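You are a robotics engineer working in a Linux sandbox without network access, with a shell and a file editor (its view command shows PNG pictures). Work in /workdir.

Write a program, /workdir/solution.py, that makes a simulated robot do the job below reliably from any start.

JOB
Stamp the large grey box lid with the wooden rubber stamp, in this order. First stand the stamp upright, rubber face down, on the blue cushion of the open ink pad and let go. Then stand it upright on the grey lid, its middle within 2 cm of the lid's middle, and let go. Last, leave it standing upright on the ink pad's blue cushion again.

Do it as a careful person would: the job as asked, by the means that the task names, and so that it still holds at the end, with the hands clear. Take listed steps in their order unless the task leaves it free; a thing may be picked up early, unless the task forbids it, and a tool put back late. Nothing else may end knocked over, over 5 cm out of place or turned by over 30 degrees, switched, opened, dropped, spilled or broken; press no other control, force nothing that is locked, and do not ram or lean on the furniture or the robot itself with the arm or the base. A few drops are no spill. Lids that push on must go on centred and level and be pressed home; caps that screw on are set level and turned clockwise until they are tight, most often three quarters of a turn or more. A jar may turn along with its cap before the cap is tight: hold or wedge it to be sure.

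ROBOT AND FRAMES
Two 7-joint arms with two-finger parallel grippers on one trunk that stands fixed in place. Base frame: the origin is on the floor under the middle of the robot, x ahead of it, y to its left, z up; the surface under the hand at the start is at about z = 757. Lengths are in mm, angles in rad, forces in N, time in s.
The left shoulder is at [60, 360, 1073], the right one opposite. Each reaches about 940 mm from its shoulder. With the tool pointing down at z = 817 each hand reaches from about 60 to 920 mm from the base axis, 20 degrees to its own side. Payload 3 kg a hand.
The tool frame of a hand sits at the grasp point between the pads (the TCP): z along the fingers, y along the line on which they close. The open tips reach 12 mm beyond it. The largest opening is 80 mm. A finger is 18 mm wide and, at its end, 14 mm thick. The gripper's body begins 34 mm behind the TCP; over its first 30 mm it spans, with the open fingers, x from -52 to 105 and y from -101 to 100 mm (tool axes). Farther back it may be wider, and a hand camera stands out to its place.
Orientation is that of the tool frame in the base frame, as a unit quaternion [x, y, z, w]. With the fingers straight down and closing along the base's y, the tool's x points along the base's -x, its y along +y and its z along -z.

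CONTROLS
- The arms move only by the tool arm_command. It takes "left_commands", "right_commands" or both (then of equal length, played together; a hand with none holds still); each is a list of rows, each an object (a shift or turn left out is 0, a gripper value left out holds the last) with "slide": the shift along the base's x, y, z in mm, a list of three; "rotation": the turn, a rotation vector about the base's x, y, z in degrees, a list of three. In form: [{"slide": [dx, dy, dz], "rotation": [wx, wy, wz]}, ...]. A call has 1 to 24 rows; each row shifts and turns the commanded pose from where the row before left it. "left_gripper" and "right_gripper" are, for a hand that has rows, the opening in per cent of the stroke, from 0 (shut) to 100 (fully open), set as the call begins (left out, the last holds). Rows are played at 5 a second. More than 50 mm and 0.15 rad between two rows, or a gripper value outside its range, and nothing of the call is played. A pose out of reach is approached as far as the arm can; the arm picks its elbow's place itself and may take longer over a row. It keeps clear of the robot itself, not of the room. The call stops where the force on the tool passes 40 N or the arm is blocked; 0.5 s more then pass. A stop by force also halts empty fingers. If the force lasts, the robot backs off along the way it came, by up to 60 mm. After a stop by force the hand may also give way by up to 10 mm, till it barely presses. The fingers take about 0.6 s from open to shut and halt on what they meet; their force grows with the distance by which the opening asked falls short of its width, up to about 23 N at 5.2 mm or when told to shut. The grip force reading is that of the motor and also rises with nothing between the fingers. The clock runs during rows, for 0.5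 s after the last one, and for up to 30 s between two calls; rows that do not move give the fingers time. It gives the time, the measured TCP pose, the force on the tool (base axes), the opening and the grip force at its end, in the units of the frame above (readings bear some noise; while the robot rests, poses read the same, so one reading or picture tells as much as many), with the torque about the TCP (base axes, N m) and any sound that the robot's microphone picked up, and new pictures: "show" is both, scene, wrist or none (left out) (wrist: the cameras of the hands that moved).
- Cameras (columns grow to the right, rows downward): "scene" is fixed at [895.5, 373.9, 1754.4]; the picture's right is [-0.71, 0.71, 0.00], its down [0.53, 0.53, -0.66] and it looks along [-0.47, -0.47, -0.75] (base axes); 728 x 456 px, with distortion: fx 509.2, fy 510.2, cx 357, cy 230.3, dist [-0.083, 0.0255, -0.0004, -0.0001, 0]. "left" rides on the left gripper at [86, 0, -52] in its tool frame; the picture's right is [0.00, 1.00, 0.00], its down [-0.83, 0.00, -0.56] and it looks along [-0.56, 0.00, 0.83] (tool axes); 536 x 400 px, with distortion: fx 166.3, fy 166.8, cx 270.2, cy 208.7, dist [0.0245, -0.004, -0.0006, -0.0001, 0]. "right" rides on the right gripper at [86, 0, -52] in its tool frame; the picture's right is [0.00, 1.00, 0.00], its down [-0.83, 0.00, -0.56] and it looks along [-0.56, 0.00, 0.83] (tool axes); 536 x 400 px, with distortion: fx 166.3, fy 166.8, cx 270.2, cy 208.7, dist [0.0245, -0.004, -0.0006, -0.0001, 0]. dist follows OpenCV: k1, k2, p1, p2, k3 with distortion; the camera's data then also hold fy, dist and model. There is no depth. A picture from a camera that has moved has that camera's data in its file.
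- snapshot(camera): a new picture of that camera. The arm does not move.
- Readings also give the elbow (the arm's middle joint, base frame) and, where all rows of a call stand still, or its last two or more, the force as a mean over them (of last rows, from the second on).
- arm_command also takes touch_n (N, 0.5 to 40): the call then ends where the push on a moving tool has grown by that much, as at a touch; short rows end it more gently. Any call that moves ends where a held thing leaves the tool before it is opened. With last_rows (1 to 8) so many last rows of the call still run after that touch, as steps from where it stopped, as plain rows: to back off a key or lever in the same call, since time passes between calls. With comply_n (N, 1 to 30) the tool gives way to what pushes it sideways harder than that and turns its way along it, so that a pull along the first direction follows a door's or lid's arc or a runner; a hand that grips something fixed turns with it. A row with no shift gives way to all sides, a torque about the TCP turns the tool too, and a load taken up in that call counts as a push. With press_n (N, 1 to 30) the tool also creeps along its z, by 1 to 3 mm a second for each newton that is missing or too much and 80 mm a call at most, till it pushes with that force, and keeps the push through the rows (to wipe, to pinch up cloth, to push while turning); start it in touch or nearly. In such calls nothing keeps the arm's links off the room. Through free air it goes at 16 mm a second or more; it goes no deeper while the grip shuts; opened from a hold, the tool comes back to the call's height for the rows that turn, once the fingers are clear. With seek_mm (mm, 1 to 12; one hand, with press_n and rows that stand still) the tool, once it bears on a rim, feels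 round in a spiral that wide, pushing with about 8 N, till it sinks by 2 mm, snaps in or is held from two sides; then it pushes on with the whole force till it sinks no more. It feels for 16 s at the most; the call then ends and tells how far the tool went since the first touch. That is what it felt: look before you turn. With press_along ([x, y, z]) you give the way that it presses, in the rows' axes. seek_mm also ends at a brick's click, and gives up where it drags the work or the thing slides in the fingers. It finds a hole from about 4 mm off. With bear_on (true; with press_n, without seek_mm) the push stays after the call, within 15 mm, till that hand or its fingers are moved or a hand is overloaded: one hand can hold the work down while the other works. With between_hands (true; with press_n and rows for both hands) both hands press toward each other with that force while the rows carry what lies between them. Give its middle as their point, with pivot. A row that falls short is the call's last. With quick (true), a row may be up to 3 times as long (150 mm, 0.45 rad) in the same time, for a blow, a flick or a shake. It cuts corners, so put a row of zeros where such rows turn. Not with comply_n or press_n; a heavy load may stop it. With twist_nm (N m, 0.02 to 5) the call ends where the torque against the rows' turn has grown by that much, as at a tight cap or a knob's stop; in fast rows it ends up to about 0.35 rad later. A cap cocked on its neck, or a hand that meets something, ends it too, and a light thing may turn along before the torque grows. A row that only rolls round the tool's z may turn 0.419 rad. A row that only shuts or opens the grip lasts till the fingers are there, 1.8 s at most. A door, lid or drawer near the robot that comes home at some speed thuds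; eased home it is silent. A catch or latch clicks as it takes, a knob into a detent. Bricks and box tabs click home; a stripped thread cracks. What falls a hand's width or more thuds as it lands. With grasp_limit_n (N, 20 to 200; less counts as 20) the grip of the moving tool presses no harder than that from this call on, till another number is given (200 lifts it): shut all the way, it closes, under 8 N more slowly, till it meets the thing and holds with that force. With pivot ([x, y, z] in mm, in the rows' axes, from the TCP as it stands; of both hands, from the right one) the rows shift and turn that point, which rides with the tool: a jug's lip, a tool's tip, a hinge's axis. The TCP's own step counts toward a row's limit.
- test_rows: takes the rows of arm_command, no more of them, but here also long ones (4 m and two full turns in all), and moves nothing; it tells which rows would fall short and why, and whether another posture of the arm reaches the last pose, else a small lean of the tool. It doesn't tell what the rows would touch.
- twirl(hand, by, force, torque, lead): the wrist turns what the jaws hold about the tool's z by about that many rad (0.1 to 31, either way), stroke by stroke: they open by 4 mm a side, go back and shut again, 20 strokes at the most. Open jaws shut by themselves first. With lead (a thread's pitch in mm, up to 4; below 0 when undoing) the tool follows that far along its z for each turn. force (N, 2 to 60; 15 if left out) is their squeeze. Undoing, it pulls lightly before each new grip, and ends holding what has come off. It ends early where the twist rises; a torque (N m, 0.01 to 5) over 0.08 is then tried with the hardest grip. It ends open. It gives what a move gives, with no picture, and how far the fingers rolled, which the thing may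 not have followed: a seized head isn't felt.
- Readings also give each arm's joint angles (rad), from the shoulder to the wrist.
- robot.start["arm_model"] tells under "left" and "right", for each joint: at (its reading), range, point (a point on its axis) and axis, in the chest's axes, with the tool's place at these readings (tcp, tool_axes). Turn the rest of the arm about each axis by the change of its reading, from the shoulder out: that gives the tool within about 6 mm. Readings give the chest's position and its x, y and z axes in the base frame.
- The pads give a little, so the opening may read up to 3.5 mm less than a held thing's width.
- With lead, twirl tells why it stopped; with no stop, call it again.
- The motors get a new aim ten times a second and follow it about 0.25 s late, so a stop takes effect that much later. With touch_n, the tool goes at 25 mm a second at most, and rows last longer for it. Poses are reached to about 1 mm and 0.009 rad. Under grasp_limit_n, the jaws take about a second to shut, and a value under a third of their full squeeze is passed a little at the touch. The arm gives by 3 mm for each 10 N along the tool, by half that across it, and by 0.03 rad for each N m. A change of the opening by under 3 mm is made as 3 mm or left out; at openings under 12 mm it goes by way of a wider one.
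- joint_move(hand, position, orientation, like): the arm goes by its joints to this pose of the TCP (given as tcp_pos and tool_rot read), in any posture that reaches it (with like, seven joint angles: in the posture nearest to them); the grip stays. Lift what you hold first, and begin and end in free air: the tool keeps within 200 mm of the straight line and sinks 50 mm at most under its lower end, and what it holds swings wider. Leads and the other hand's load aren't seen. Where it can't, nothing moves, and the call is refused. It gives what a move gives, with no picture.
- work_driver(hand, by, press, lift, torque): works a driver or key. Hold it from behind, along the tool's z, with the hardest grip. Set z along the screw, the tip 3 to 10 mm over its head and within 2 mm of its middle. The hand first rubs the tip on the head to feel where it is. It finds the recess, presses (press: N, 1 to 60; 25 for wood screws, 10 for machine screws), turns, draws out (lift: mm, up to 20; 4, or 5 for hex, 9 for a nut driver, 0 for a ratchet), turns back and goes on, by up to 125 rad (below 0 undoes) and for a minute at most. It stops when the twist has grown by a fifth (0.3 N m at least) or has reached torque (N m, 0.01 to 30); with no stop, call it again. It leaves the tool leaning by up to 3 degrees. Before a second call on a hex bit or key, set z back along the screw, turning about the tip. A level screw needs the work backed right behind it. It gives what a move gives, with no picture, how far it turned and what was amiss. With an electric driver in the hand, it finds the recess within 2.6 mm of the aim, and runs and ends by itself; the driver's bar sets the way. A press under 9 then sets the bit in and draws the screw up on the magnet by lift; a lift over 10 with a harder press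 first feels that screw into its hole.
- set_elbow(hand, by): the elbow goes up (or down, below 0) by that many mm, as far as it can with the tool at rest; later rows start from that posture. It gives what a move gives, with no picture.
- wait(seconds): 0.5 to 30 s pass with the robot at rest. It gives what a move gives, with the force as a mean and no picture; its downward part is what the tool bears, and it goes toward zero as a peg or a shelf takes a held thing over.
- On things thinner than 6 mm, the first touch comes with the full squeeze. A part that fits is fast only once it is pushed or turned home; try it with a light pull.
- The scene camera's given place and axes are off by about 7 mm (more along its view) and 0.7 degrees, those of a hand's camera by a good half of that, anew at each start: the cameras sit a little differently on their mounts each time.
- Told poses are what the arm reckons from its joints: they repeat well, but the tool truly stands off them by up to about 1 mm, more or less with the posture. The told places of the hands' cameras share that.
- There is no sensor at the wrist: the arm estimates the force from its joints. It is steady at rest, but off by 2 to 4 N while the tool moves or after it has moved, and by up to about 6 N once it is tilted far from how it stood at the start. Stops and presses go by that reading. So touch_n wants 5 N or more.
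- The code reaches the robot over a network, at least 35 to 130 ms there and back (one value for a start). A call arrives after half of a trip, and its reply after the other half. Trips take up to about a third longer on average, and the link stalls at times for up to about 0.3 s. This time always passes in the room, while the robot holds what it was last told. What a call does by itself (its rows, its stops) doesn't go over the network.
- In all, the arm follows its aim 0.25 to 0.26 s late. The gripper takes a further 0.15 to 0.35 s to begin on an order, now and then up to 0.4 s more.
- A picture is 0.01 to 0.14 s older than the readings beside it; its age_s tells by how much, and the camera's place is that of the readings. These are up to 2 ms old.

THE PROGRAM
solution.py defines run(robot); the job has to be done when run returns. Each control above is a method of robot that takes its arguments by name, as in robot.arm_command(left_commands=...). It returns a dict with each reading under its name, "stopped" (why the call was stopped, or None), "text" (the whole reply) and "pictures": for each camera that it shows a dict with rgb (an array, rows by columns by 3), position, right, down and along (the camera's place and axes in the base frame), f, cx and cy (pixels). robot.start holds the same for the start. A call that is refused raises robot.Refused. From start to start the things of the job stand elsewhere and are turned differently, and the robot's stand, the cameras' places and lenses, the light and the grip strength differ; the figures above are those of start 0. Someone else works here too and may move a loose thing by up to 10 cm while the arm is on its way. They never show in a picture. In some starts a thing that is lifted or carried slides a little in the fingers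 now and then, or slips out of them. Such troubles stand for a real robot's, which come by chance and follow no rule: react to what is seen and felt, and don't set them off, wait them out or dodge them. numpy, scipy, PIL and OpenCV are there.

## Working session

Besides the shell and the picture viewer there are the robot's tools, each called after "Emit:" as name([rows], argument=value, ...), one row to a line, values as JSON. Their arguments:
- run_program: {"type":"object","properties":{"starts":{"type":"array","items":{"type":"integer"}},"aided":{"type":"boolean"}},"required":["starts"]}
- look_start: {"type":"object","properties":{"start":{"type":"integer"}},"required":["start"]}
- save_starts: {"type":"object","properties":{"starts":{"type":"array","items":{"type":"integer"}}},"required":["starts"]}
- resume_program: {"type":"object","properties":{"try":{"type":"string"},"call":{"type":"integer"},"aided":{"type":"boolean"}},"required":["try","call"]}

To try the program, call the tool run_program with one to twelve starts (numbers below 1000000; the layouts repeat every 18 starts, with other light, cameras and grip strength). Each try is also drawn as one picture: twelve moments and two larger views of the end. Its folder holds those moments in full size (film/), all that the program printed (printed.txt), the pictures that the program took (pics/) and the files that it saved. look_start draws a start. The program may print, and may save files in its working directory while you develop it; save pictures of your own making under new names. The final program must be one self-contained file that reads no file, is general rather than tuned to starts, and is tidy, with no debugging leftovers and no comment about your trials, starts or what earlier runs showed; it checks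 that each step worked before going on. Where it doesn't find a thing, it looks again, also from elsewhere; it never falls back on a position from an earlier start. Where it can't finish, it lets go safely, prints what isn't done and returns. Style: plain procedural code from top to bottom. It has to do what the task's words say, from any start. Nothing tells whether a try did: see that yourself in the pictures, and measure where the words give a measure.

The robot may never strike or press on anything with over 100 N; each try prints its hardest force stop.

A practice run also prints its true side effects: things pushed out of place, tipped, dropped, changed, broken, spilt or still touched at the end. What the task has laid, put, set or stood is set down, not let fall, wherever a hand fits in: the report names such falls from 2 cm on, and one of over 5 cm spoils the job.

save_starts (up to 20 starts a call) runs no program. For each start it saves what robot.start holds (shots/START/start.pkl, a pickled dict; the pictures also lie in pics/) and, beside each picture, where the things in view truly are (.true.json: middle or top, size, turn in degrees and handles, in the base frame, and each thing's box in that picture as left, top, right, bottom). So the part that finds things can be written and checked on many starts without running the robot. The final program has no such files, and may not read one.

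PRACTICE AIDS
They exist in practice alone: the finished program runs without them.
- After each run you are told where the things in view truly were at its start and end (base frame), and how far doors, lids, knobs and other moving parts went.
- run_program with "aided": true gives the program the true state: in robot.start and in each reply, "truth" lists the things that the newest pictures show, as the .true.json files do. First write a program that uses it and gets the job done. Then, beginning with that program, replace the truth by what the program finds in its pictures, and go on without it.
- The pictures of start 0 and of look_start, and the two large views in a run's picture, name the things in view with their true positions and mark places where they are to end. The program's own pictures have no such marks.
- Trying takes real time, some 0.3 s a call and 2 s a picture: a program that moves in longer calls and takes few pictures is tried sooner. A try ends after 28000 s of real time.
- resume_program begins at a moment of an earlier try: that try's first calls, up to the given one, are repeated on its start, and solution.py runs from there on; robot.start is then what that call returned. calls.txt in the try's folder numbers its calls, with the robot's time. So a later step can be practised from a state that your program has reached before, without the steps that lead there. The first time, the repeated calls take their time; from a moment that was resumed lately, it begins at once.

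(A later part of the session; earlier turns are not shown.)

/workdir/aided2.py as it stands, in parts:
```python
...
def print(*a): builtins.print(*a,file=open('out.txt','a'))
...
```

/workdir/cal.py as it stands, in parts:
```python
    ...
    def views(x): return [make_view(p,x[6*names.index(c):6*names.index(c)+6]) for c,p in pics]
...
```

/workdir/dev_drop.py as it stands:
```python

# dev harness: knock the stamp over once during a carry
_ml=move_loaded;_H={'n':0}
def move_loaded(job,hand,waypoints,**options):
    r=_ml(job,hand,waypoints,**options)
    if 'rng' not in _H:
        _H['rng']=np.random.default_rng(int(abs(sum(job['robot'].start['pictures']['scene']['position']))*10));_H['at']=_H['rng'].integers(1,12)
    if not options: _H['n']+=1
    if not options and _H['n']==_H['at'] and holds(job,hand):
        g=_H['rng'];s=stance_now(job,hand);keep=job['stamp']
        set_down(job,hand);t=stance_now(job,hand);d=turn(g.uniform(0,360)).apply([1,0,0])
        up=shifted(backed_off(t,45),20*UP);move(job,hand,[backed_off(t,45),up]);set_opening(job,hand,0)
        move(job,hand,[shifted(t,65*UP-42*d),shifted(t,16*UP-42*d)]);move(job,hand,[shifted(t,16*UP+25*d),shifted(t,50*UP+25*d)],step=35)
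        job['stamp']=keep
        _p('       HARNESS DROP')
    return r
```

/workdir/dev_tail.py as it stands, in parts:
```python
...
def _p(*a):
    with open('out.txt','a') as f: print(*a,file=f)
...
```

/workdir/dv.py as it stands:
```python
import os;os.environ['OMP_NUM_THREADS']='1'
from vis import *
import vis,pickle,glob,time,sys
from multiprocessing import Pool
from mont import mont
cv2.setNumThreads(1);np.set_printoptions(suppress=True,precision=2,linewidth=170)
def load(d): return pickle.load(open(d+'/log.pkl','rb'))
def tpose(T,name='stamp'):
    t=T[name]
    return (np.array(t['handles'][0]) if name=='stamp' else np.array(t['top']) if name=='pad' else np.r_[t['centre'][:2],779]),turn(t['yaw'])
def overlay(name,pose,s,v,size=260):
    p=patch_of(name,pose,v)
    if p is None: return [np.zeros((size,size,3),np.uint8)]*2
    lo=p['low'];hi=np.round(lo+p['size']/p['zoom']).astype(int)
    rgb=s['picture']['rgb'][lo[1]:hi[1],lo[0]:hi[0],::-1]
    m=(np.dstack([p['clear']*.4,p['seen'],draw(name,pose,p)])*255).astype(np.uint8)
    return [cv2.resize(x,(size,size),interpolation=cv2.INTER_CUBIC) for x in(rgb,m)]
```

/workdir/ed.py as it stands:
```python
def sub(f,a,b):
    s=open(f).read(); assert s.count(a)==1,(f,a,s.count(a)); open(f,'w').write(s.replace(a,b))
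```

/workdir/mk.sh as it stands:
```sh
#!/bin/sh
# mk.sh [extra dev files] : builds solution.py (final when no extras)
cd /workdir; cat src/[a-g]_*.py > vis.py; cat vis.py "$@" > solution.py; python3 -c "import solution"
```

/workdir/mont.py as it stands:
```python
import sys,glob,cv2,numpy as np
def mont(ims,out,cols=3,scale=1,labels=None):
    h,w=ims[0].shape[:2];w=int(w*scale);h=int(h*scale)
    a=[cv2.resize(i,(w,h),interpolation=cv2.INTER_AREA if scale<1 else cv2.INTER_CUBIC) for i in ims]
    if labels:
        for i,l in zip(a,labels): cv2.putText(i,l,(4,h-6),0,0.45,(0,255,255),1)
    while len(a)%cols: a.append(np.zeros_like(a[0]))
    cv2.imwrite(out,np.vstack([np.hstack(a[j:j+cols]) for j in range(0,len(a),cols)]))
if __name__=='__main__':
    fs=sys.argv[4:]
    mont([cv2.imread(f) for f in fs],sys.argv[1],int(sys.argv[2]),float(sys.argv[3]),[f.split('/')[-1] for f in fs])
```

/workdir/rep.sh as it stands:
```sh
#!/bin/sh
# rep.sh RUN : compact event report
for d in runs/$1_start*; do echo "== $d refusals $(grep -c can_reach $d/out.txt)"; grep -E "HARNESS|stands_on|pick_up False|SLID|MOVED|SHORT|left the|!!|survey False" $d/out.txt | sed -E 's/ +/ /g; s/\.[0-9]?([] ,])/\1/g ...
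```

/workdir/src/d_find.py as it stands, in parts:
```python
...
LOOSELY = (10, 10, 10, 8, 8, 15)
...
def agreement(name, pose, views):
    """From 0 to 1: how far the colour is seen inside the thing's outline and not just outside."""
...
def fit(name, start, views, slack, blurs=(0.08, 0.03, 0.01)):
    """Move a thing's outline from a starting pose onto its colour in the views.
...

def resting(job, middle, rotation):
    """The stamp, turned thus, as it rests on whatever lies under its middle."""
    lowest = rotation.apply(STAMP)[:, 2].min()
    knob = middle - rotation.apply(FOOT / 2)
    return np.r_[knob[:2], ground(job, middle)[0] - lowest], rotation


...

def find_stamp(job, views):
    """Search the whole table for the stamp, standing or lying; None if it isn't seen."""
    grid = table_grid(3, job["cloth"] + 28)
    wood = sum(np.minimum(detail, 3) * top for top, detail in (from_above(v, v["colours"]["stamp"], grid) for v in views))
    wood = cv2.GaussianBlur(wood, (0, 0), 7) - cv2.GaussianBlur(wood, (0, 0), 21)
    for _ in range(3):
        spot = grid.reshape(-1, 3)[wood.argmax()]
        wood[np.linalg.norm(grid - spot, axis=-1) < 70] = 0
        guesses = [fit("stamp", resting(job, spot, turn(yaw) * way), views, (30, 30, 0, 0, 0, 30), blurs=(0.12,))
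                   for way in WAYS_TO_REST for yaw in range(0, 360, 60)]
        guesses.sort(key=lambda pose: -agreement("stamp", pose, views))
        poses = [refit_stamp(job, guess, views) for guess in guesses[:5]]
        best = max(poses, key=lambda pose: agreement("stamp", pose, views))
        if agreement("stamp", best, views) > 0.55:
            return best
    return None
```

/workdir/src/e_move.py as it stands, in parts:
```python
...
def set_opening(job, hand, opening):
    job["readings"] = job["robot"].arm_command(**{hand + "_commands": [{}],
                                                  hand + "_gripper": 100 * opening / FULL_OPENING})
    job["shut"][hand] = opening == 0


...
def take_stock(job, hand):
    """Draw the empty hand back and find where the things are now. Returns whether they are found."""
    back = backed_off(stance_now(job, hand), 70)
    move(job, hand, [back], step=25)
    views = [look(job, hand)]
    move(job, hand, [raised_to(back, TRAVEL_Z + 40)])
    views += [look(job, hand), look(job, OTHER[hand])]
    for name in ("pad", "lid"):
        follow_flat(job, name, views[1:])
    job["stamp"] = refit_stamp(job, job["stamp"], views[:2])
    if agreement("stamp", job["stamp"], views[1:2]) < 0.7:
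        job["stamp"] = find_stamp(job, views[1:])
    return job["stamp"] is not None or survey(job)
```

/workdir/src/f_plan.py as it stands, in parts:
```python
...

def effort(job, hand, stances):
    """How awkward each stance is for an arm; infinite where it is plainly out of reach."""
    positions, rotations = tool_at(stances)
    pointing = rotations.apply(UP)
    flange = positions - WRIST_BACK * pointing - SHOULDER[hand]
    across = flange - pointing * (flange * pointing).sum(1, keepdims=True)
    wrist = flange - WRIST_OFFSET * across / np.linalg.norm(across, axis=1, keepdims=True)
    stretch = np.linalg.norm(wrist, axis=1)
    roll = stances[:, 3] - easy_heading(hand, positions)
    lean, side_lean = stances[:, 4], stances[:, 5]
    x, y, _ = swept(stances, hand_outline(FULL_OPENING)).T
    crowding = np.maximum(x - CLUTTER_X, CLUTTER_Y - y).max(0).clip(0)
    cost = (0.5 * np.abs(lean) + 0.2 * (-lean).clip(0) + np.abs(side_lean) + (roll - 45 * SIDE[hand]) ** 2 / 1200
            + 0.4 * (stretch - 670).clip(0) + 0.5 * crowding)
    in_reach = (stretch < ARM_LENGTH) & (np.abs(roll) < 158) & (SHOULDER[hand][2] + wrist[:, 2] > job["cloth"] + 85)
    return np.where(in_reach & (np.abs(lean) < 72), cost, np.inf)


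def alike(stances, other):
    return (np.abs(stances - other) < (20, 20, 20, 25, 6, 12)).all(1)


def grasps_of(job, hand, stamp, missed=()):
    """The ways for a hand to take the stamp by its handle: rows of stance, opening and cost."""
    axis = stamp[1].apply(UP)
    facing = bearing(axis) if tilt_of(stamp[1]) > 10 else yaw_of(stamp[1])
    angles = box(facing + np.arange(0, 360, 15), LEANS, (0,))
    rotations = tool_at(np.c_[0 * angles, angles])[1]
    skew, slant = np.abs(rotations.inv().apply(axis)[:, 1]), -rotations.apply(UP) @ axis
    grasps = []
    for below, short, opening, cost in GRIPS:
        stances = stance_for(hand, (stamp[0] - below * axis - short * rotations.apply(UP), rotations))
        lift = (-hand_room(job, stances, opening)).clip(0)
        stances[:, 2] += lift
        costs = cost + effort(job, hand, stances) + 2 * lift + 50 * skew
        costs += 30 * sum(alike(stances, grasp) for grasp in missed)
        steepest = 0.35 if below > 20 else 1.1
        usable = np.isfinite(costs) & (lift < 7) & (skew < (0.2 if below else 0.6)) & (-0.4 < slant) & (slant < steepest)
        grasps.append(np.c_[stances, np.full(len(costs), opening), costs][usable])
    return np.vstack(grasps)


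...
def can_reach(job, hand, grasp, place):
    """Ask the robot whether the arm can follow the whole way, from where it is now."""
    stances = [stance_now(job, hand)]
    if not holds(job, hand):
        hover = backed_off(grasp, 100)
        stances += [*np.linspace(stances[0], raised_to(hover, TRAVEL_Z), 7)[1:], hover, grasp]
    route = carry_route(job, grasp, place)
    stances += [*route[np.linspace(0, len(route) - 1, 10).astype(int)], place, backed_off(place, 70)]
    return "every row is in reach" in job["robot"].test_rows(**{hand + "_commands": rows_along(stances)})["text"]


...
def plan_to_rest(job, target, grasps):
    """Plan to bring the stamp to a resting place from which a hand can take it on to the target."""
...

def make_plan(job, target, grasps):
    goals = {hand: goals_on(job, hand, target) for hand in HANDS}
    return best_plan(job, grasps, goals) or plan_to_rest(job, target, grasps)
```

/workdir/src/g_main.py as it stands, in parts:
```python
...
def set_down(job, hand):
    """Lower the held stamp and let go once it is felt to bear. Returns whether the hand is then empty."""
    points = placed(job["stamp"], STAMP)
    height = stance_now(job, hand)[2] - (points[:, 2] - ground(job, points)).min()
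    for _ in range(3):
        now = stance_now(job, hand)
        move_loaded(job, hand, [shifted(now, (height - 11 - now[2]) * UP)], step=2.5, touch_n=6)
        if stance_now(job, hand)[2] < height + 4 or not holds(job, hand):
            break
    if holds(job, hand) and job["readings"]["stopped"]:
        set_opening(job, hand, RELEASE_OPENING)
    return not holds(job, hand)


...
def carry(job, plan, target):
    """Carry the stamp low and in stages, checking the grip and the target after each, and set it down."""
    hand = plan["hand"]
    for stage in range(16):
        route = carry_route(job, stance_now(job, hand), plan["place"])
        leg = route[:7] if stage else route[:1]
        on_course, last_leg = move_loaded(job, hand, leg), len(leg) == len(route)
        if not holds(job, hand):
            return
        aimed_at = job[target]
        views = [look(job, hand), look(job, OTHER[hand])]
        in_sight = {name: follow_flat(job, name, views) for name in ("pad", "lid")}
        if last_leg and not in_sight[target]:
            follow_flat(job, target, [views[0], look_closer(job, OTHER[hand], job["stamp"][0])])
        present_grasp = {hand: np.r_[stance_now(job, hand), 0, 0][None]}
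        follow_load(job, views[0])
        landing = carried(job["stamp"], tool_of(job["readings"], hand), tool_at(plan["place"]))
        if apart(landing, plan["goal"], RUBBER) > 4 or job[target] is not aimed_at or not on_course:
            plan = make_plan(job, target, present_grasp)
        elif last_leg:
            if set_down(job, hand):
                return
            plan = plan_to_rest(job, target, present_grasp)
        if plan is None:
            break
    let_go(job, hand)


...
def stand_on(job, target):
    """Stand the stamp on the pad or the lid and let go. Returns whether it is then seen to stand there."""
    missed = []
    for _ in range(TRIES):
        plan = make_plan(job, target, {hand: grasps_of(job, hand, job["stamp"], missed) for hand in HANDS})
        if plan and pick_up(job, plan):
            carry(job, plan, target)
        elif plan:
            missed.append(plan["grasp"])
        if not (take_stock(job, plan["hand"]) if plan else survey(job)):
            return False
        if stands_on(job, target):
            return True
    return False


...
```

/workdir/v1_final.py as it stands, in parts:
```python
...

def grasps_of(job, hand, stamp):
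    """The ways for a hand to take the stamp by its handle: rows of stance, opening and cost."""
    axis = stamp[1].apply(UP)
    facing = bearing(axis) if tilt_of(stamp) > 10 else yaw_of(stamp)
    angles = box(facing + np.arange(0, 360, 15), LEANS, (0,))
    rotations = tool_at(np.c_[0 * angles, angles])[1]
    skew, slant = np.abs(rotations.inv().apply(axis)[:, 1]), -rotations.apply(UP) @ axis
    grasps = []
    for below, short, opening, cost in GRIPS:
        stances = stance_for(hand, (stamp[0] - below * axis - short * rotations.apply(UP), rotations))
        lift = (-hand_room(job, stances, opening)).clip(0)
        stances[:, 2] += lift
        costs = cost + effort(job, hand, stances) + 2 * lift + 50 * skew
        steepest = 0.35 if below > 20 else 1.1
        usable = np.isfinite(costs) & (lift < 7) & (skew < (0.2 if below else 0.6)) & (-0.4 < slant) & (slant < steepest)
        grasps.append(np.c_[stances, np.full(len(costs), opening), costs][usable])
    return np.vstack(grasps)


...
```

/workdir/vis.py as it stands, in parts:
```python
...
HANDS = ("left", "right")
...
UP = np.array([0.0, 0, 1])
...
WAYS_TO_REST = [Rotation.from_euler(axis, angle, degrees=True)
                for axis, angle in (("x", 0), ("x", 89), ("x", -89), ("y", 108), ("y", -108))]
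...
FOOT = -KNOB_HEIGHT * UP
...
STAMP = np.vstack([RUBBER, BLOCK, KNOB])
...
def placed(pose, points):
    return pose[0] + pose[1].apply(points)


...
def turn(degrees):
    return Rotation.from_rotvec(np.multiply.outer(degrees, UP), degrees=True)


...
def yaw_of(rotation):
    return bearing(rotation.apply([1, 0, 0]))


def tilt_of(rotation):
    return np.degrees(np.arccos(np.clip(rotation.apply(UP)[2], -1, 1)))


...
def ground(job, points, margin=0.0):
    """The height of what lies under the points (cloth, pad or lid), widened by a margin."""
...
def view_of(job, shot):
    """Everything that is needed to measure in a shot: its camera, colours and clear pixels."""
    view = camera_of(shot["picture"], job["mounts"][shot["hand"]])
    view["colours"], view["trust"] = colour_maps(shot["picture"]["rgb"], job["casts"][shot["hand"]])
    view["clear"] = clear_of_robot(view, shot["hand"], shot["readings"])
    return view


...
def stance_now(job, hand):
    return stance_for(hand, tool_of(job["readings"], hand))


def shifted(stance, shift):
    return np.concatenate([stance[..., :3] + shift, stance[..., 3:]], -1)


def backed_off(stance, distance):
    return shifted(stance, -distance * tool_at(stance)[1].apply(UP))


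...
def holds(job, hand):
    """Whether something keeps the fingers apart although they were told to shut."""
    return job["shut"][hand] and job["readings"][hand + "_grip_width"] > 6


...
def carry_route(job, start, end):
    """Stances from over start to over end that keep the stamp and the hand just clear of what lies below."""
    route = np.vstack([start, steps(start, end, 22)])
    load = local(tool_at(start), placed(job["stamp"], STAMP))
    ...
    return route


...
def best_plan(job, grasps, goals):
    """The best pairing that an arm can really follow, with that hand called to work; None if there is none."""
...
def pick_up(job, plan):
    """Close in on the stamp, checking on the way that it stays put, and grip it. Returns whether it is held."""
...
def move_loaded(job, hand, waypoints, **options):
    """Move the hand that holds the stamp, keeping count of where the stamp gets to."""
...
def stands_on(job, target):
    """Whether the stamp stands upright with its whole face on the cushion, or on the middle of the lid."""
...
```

View /workdir/pics/t3.png

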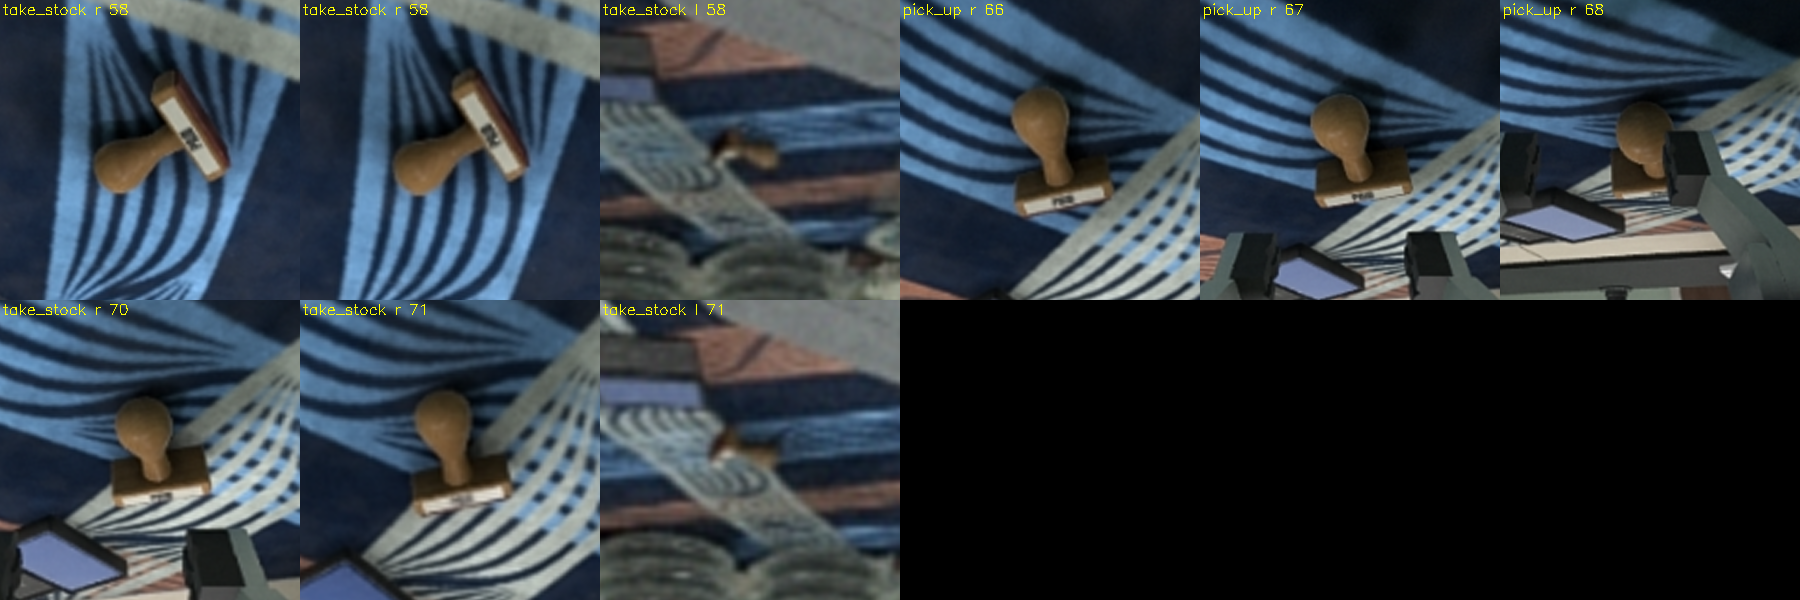

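```bash
cd /workdir && cat > t4.py <<'E'
from dv import *
d,t0,t1=sys.argv[1],float(sys.argv[2]),float(sys.argv[3])
L=[e for e in load(d) if t0<=e['readings']['clock']<=t1 and e['hand']==e['job']['hand']][:6]
ims=[]
for e in L:
    v=view_of(e['job'],e);t=e['T']['stamp']
    cands=[(np.array(t['handles'][0]),turn(t['yaw']+k)*w) for w in WAYS_TO_REST for k in (0,90,180,270)]
    tp=max(cands,key=lambda p:agreement('stamp',p,[v]))
    f=fit('stamp',tp,[v],LOOSELY)
    print(e['tag'],e['readings']['clock'],'true agr %.2f'%agreement('stamp',tp,[v]),'free %.2f'%agreement('stamp',f,[v]),f[0]-tp[0],tilt_of(f[1]))
    ims.append(np.vstack(overlay('stamp',tp,e,v)))
cv2.imwrite('pics/t4.png',np.hstack(ims))
E
python3 t4.py runs/013_start6 57 78
```

```text
take_stock 58.5 true agr 0.77 free 0.93 [-7.14 -2.85  8.74] 87.06706731709795
take_stock 59.5 true agr 0.74 free 0.93 [-6.73 -3.09 11.33] 86.7382071580415
pick_up 71.5 true agr 0.76 free 0.89 [-1.35 -1.96 11.73] 86.13728163157235
pick_up 72.9 true agr 0.70 free 0.92 [-2.   -2.47 10.35] 84.78176729375657
pick_up 74.2 true agr 0.69 free 0.93 [ 0.13 -2.26  8.97] 86.12090540954483
pick_up 76.7 true agr 0.59 free 0.88 [ 0.87 -3.02  9.02] 79.09202403799448
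```

View /workdir/pics/t4.png

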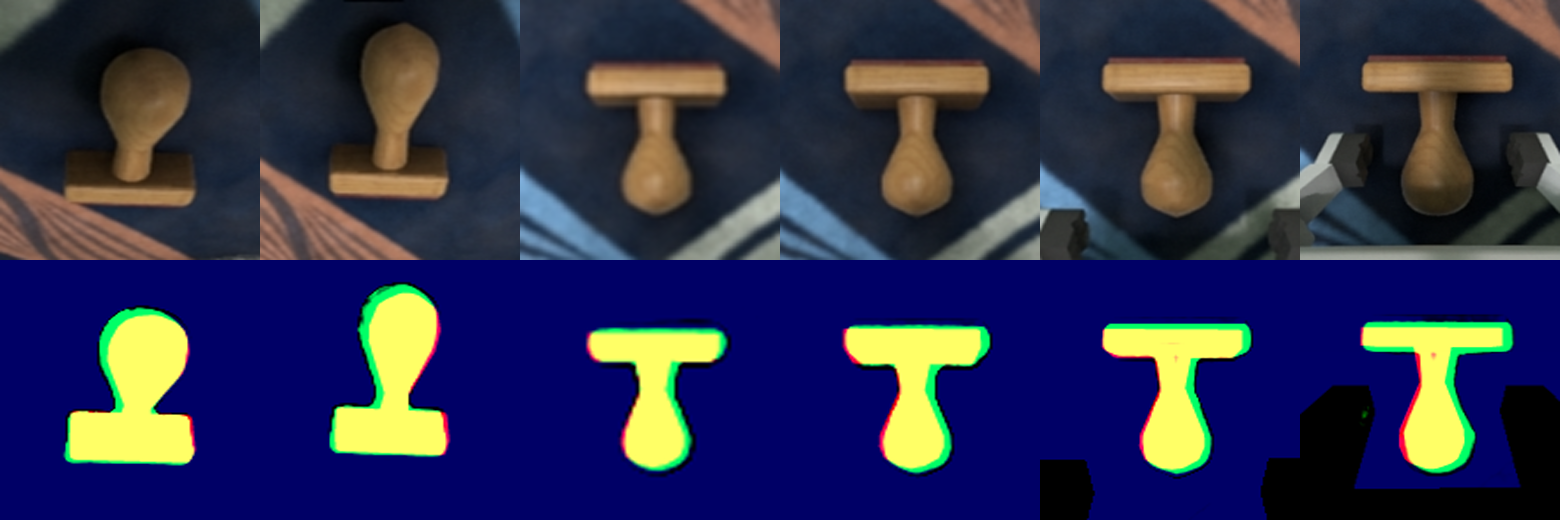

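```bash
cd /workdir && python3 - <<'E'
from ed import sub
s=open('src/d_find.py').read()
a=s.index('def resting(');b=s.index('def find_stamp')
s=s[:a]+'''def gap_under(job, stamp, margin=0.0):
    points = placed(stamp, STAMP)
    return (points[:, 2] - ground(job, points, margin)).min()


def resting(job, middle, rotation):
    """The stamp, turned thus, as it rests on whatever lies under it."""
    knob = middle - rotation.apply(FOOT / 2)
    return knob - gap_under(job, (knob, rotation), -3) * UP, rotation


def refit_stamp(job, guess, views):
    """Measure the stamp near a guess. Unless that fits far worse, it rests on the ground: squarely, where level."""
    free = fit("stamp", guess, views, LOOSELY)
    way = min(WAYS_TO_REST, key=lambda way: tilt_of(free[1] * way.inv()))
    twist = free[1] * way.inv()
    square = tilt_of(twist) < 20 and np.ptp(ground(job, placed(free, STAMP), -3)) < 5
    settled = resting(job, placed(free, FOOT / 2), turn(yaw_of(twist)) * way if square else free[1])
    settled = fit("stamp", settled, views, (20, 20, 0, 0, 0, 30))
    return free if agreement("stamp", free, views) > agreement("stamp", settled, views) + 0.2 else settled


'''+s[b:]
open('src/d_find.py','w').write(s)
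sub('src/g_main.py','''    points = placed(job["stamp"], STAMP)
    height = stance_now(job, hand)[2] - (points[:, 2] - ground(job, points)).min()
''','''    height = stance_now(job, hand)[2] - gap_under(job, job["stamp"])
''')
# missed stances go into effort
sub('src/f_plan.py','''def alike(stances, other):
    return (np.abs(stances - other) < (20, 20, 20, 25, 6, 12)).all(1)


def grasps_of(job, hand, stamp, missed=()):
''','''def grasps_of(job, hand, stamp):
''')
sub('src/f_plan.py','''        costs += 30 * sum(alike(stances, grasp) for grasp in missed)
''','')
sub('src/f_plan.py','''def effort(''','''def alike(stances, other):
    return (np.abs(stances - other) < (20, 20, 20, 25, 6, 12)).all(1)


def effort(''')
sub('src/f_plan.py','''+ 0.5 * crowding)''','''+ 0.5 * crowding
            + 30 * sum(alike(stances, stance) for stance in job["missed"]))''')
sub('src/f_plan.py','''place, backed_off(place, 70)]''','''shifted(place, -8 * UP), backed_off(place, 70)]''')
sub('src/f_plan.py','''def make_plan(job, target, grasps):
''','''def make_plan(job, target):
    """Plan to bring the stamp to the target, in the grip that it is in if it is held."""
    grasps = {hand: np.r_[stance_now(job, hand), 0, 0][None] for hand in HANDS if holds(job, hand)}
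    grasps = grasps or {hand: grasps_of(job, hand, job["stamp"]) for hand in HANDS}
''')
sub('src/g_main.py','''        present_grasp = {hand: np.r_[stance_now(job, hand), 0, 0][None]}
''','')
sub('src/g_main.py','''make_plan(job, target, present_grasp)''','''make_plan(job, target)''')
sub('src/g_main.py','''            plan = plan_to_rest(job, target, present_grasp)
''','''            job["missed"].append(plan["place"])
            plan = make_plan(job, target)
''')
sub('src/g_main.py','''    missed = []
''','''    job["missed"] = []
''')
sub('src/g_main.py','''make_plan(job, target, {hand: grasps_of(job, hand, job["stamp"], missed) for hand in HANDS})''','make_plan(job, target)')
sub('src/g_main.py','''            missed.append(''','''            job["missed"].append(''')
E
./mk.sh dev_tail.py dev_drop.py
cat > ev5.py <<'E'
from dv import *
def one(d):
    L=load(d);out=[]
    for i,e in enumerate(L[:-1]):
        if e['tag'] in('take_stock','pick_up') and L[i-1]['tag']!=e['tag'] and L[i+1]['tag']==e['tag']:
            j=e['job'];vs=[view_of(j,x) for x in L[i:i+2]];t=L[i+1]['T']['stamp']
            if e['readings'][e['hand']+'_gripper_force']>8 and e['readings'][e['hand']+'_grip_width']>6: continue
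            p=refit_stamp(j,j['stamp'],vs);how='refit'
            if e['tag']=='take_stock' and agreement('stamp',p,vs[1:])<.7: p=find_stamp(j,[vs[1],view_of(j,L[i+2])]);how='find'
            out.append((d[5:],e['tag'],how,e['readings']['clock'],None if p is None else p[0]-t['handles'][0],t['tilt'],p and round(tilt_of(p[1])),p and round(agreement('stamp',p,vs[1:]),2)))
    return out
if __name__=='__main__':
    R=sum(Pool(8).map(one,sorted(sum([glob.glob('runs/%s_*'%k) for k in sys.argv[1:]],[]))),[])
    print(len(R),np.percentile([np.linalg.norm(r[4]) for r in R if r[4] is not None],[50,90,99]),np.percentile([r[7] for r in R if r[7]],[0,1,10,50]))
    for r in R:
        if r[5] or r[4] is None or np.linalg.norm(r[4])>4 or r[7]<.75: print(*r)
E
nproc; python3 ev5.py 010 012 013
```

```text
2
249 [ 1.17  2.87 14.91] [0.61 0.77 0.81 0.91]
010_start21 pick_up refit 136.3 [ 1.37  1.64 -0.67] 89 89 0.82
010_start21 take_stock refit 143.1 [ 1.16  1.64 -0.67] 89 89 0.82
010_start21 pick_up refit 147.7 [ 1.68  1.87 -0.67] 89 89 0.83
010_start21 take_stock refit 170.2 [ 1.78 -0.06 -0.04] 4 4 0.93
010_start21 pick_up refit 178.1 [-0.82 -0.09  0.73] 4 5 0.89
010_start4 pick_up refit 186.1 [-0.79  0.17 -0.76] 89 89 0.82
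012_start5 take_stock find 81.7 [-3.   -7.47 15.3 ] 102 101 0.82
012_start5 pick_up refit 93.5 [ 8.9  36.6  44.93] 102 57 0.61
012_start5 take_stock find 95.9 [0.55 2.9  6.71] 102 92 0.81
012_start5 pick_up refit 108.3 [-0.78  1.71  2.29] 102 108 0.83
012_start5 take_stock refit 112.4 [-0.61  2.64  2.38] 102 103 0.81
012_start5 pick_up refit 116.7 [-0.92  1.71  2.23] 102 110 0.8
012_start5 take_stock refit 119.0 [-1.17  2.22  2.31] 102 107 0.81
012_start5 pick_up refit 122.8 [-0.84  2.23  2.27] 102 109 0.8
012_start5 take_stock refit 126.8 [-1.16  2.11  2.33] 102 107 0.81
012_start5 pick_up refit 130.5 [-0.81  2.19  2.29] 102 108 0.81
012_start5 take_stock refit 134.6 [-0.97  2.55  2.31] 102 107 0.81
012_start5 pick_up refit 138.1 [-0.92  2.13  2.28] 102 108 0.81
012_start5 take_stock refit 142.2 [-0.83  2.44  2.32] 102 107 0.81
012_start5 pick_up refit 145.9 [-0.76  2.07  2.26] 102 109 0.81
012_start5 take_stock refit 150.5 [-0.97  2.6   2.3 ] 102 107 0.81
012_start5 pick_up refit 154.2 [-0.73  2.09  2.27] 102 109 0.8
012_start5 take_stock refit 158.3 [-1.09  2.55  2.33] 102 107 0.79
012_start5 pick_up refit 161.8 [-0.79  2.32  2.3 ] 102 108 0.81
012_start5 take_stock refit 169.0 [-0.96  1.79  2.28] 102 108 0.84
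012_start9 take_stock refit 91.8 [ 0.06 -4.77 12.08] 60 44 0.81
012_start9 pick_up refit 98.9 [0.48 0.79 2.34] 60 58 0.85
012_start9 take_stock refit 101.4 [0.72 0.95 1.91] 60 59 0.86
012_start9 pick_up refit 106.2 [ 0.23 -0.16  4.12] 60 56 0.89
013_start1 take_stock refit 104.5 [-12.7   -8.73   6.39] 0 25 0.78
013_start5 take_stock find 135.6 [-0.07  0.72 -0.17] 89 89 0.89
013_start5 pick_up refit 142.7 [-0.18  1.78 -0.17] 89 89 0.91
013_start5 take_stock refit 146.6 [ 0.15  0.67 -0.17] 89 89 0.89
013_start5 pick_up refit 150.6 [ 0.3   0.88 -0.17] 89 89 0.91
013_start6 take_stock find 58.5 [-1.27 -2.29 -0.69] 89 89 0.82
013_start6 pick_up refit 71.5 [ 0.54 -2.29 -0.69] 89 89 0.78
013_start7 take_stock find 57.5 [ 0.44 -0.78 -0.86] 89 89 0.77
013_start7 pick_up refit 65.8 [-0.06 -0.28 -0.86] 89 89 0.91
013_start7 take_stock refit 69.7 [ 0.3  -0.5  -0.86] 89 89 0.85
013_start7 pick_up refit 75.0 [-0.71 -0.34 -0.86] 89 89 0.92
013_start9 take_stock find 94.0 [ 0.89 -1.26  0.5 ] 86 87 0.82
013_start9 pick_up refit 101.8 [-0.08  0.44  0.7 ] 86 85 0.79
013_start9 take_stock refit 104.3 [0.2  2.04 0.76] 86 83 0.8
013_start9 pick_up refit 108.3 [0.04 0.33 0.72] 86 85 0.79
```

```bash
cd /workdir && python3 - <<'E'
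from ed import sub
sub('src/e_move.py','''    job["stamp"] = refit_stamp(job, job["stamp"], views[:2])
    if agreement("stamp", job["stamp"], views[1:2]) < 0.7:
        job["stamp"] = find_stamp(job, views[1:])
''','''    job["stamp"] = refit_stamp(job, job["stamp"], views[:2])
    if tilt_of(job["stamp"][1]) > 10 or agreement("stamp", job["stamp"], views[1:2]) < 0.7:
        job["stamp"] = find_stamp(job, views[1:], [job["stamp"]])
''')
sub('src/d_find.py','def find_stamp(job, views):','def find_stamp(job, views, likely=()):')
sub('src/d_find.py','''        best = max(poses, key''','''        best = max([*poses, *likely], key''')
E
cat > dev_lay.py <<'E'

# dev harness: lay the stamp down at random before each step
_so=stand_on;_H={}
def stand_on(job,target):
    global make_plan
    g=_H.setdefault('g',np.random.default_rng(SEED+int(abs(sum(job['robot'].start['pictures']['scene']['position']))*10)))
    job['missed']=[];grasps={h:grasps_of(job,h,job['stamp']) for h in HANDS}
    for _ in range(30):
        u=g.random();spot=u*job['stamp'][0]+(1-u)*job[target][0]+[*g.uniform(-70,70,2),0]
        rest=resting(job,spot,turn(g.uniform(0,360))*WAYS_TO_REST[g.choice([1,2,1,2,3,4])])
        plan=best_plan(job,grasps,{h:[((rest[0]+12*UP,rest[1]),0)] for h in HANDS})
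        if plan and pick_up(job,plan):
            h=plan['hand'];move_loaded(job,h,[*carry_route(job,stance_now(job,h),plan['place']),plan['place']]);set_opening(job,h,60)
            job['stamp']=resting(job,spot+[*g.uniform(-50,50,2),0],turn(0.))
            _p('       HARNESS DROP');take_stock(job,h);stands_on(job,target);break
        if plan: take_stock(job,plan['hand'])
    return _so(job,target)
SEED=0
E
./mk.sh dev_tail.py dev_lay.py
```

```text
(no output)
```

Emit:
run_program(starts=[0,1,4,9,12,14,16,17], aided=true)

```text
start 0: the program ran to its end; ended at 263 s after 216 calls; force stops 0; side effects: none; picture: runs/014_start0/film.png
truly, at the start (base frame, mm): rubber stamp middle [676.0, -395.0, 799.0], turned -90.0 degrees; ink pad top [535.0, -340.0, 774.0], turned 174.0 degrees; box lid middle [559.0, 117.0, 772.0], turned -37.0 degrees; lollipop gift pack middle [422.0, -858.0, 900.0], turned -5.0 degrees; lollipop gift pack middle [422.0, -855.0, 860.0], turned 180.0 degrees; lollipop gift pack middle [422.0, -851.0, 820.0], turned -10.0 degrees; lollipop gift pack middle [422.0, -850.0, 780.0], turned 180.0 degrees; wrapper scrap middle [950.0, -66.0, 760.0], its own corners [[943.0, -56.0, 760.0], [945.0, -78.0, 760.0], [956.0, -77.0, 760.0], [955.0, -55.0, 760.0]], 100% lying open; ink pad middle [532.0, -376.0, 768.0], turned 174.0 degrees; lollipop gift pack middle [692.0, -810.0, 980.0], turned 10.0 degrees
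truly, at the end (base frame, mm): rubber stamp middle [535.0, -337.0, 813.0], turned 175.0 degrees; ink pad top [535.0, -340.0, 774.0], turned 174.0 degrees; box lid middle [559.0, 117.0, 772.0], turned -37.0 degrees; ink pad middle [532.0, -376.0, 768.0], turned 174.0 degrees

start 1: the program ran to its end; ended at 343 s after 294 calls; force stops 0; side effects: none; picture: runs/014_start1/film.png
truly, at the start (base frame, mm): rubber stamp middle [866.0, -79.0, 799.0], turned -90.0 degrees; ink pad top [479.0, -187.0, 774.0], turned 165.0 degrees; box lid middle [574.0, 63.0, 772.0], turned 169.0 degrees; ink pad middle [469.0, -222.0, 768.0], turned 165.0 degrees
truly, at the end (base frame, mm): rubber stamp middle [478.0, -186.0, 813.0], turned 165.0 degrees; ink pad top [478.0, -187.0, 774.0], turned 165.0 degrees; box lid middle [574.0, 63.0, 772.0], turned 169.0 degrees; ink pad middle [469.0, -222.0, 768.0], turned 165.0 degrees

start 4: the program ran to its end; ended at 328 s after 262 calls; force stops 0; side effects: none; picture: runs/014_start4/film.png
truly, at the start (base frame, mm): rubber stamp middle [655.0, -151.0, 799.0], turned -90.0 degrees; ink pad top [465.0, -414.0, 774.0], turned -160.0 degrees; box lid middle [603.0, 199.0, 772.0], turned -110.0 degrees; ink pad middle [477.0, -448.0, 768.0], turned -160.0 degrees; lollipop gift pack middle [692.0, -760.0, 980.0], turned 10.0 degrees; lollipop gift pack middle [692.0, -765.0, 940.0], turned 178.0 degrees; lollipop gift pack middle [692.0, -774.0, 900.0], turned 5.0 degrees; lollipop gift pack middle [422.0, -808.0, 900.0], turned -5.0 degrees; lollipop gift pack middle [422.0, -805.0, 860.0], turned -180.0 degrees; lollipop gift pack middle [692.0, -777.0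, 860.0], turned -170.0 degrees; lollipop gift pack middle [422.0, -801.0, 820.0], turned -10.0 degrees; lollipop gift pack middle [684.0, -778.0, 820.0], turned 170.0 degrees
truly, at the end (base frame, mm): rubber stamp middle [464.0, -414.0, 813.0], turned -163.0 degrees; ink pad top [465.0, -414.0, 774.0], turned -160.0 degrees; box lid middle [603.0, 199.0, 772.0], turned -110.0 degrees; lollipop gift pack middle [422.0, -808.0, 900.0], turned -5.0 degrees; lollipop gift pack middle [422.0, -805.0, 860.0], turned -180.0 degrees; lollipop gift pack middle [692.0, -760.0, 980.0], turned 10.0 degrees; lollipop gift pack middle [422.0, -801.0, 820.0], turned -10.0 degrees; lollipop gift pack middle [692.0, -765.0, 940.0], turned 178.0 degrees; lollipop gift pack middle [422.0, -800.0, 780.0], turned 180.0 degrees; lollipop gift pack middle [692.0, -774.0, 900.0], turned 5.0 degrees; ink pad middle [477.0, -448.0, 768.0], turned -160.0 degrees; lollipop gift pack middle [692.0, -777.0, 860.0], turned -170.0 degrees; lollipop gift pack middle [684.0, -778.0, 820.0], turned 170.0 degrees

start 9: the program ran to its end; ended at 264 s after 213 calls; force stops 0; side effects: none; picture: runs/014_start9/film.png
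truly, at the start (base frame, mm): rubber stamp middle [734.0, -356.0, 799.0], turned -90.0 degrees; ink pad top [639.0, -232.0, 774.0], turned -5.0 degrees; box lid middle [673.0, 69.0, 772.0], turned -178.0 degrees; lollipop gift pack middle [472.0, -858.0, 900.0], turned -5.0 degrees; lollipop gift pack middle [472.0, -855.0, 860.0], turned 180.0 degrees; lollipop gift pack middle [472.0, -851.0, 820.0], turned -10.0 degrees; lollipop gift pack middle [472.0, -850.0, 780.0], turned 180.0 degrees; ink pad middle [642.0, -196.0, 768.0], turned -5.0 degrees
truly, at the end (base frame, mm): rubber stamp middle [639.0, -232.0, 813.0], turned -4.0 degrees; ink pad top [639.0, -233.0, 774.0], turned -5.0 degrees; box lid middle [673.0, 69.0, 772.0], turned -178.0 degrees; ink pad middle [642.0, -197.0, 768.0], turned -5.0 degrees; empty spare bag middle [477.0, 883.0, 757.0]

start 12: the program ran to its end; ended at 329 s after 261 calls; force stops 0; side effects: none; picture: runs/014_start12/film.png
truly, at the start (base frame, mm): rubber stamp middle [602.0, -127.0, 799.0], turned -90.0 degrees; ink pad top [684.0, -299.0, 774.0], turned 19.0 degrees; box lid middle [603.0, 162.0, 772.0], turned 24.0 degrees; ink pad middle [672.0, -265.0, 768.0], turned 19.0 degrees
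truly, at the end (base frame, mm): rubber stamp middle [683.0, -300.0, 813.0], turned -161.0 degrees; ink pad top [685.0, -299.0, 774.0], turned 19.0 degrees; box lid middle [603.0, 162.0, 772.0], turned 24.0 degrees; ink pad middle [673.0, -265.0, 768.0], turned 19.0 degrees

start 14: the program ran to its end; ended at 305 s after 356 calls; force stops 0; side effects: none; picture: runs/014_start14/film.png
truly, at the start (base frame, mm): rubber stamp middle [638.0, -161.0, 799.0], turned -90.0 degrees; ink pad top [585.0, -365.0, 774.0], turned 73.0 degrees; box lid middle [670.0, 94.0, 772.0], turned 166.0 degrees; ink pad middle [550.0, -354.0, 768.0], turned 73.0 degrees
truly, at the end (base frame, mm): rubber stamp middle [587.0, -364.0, 813.0], turned 73.0 degrees; ink pad top [585.0, -365.0, 774.0], turned 73.0 degrees; box lid middle [670.0, 94.0, 772.0], turned 166.0 degrees; ink pad middle [550.0, -354.0, 768.0], turned 73.0 degrees

start 16: the program ran to its end; ended at 299 s after 269 calls; force stops 0; side effects: none; picture: runs/014_start16/film.png
truly, at the start (base frame, mm): rubber stamp middle [811.0, -123.0, 799.0], turned -90.0 degrees; ink pad top [447.0, -327.0, 774.0], turned -109.0 degrees; box lid middle [613.0, 181.0, 772.0], turned 47.0 degrees; ink pad middle [481.0, -339.0, 768.0], turned -109.0 degrees
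truly, at the end (base frame, mm): rubber stamp middle [444.0, -324.0, 813.0], turned 70.0 degrees; ink pad top [447.0, -327.0, 774.0], turned -109.0 degrees; box lid middle [613.0, 181.0, 772.0], turned 47.0 degrees; ink pad middle [481.0, -339.0, 768.0], turned -109.0 degrees; empty spare bag middle [477.0, 883.0, 757.0]

start 17: the program ran to its end; ended at 298 s after 224 calls; force stops 0; side effects: none; picture: runs/014_start17/film.png
truly, at the start (base frame, mm): rubber stamp middle [834.0, -92.0, 799.0], turned -90.0 degrees; ink pad top [797.0, -274.0, 774.0], turned -50.0 degrees; box lid middle [765.0, 224.0, 772.0], turned -73.0 degrees; ink pad middle [825.0, -251.0, 768.0], turned -50.0 degrees
truly, at the end (base frame, mm): rubber stamp middle [794.0, -280.0, 813.0], turned 130.0 degrees; ink pad top [799.0, -281.0, 774.0], turned -52.0 degrees; box lid middle [765.0, 224.0, 772.0], turned -73.0 degrees; ink pad middle [827.0, -259.0, 768.0], turned -52.0 degrees
```

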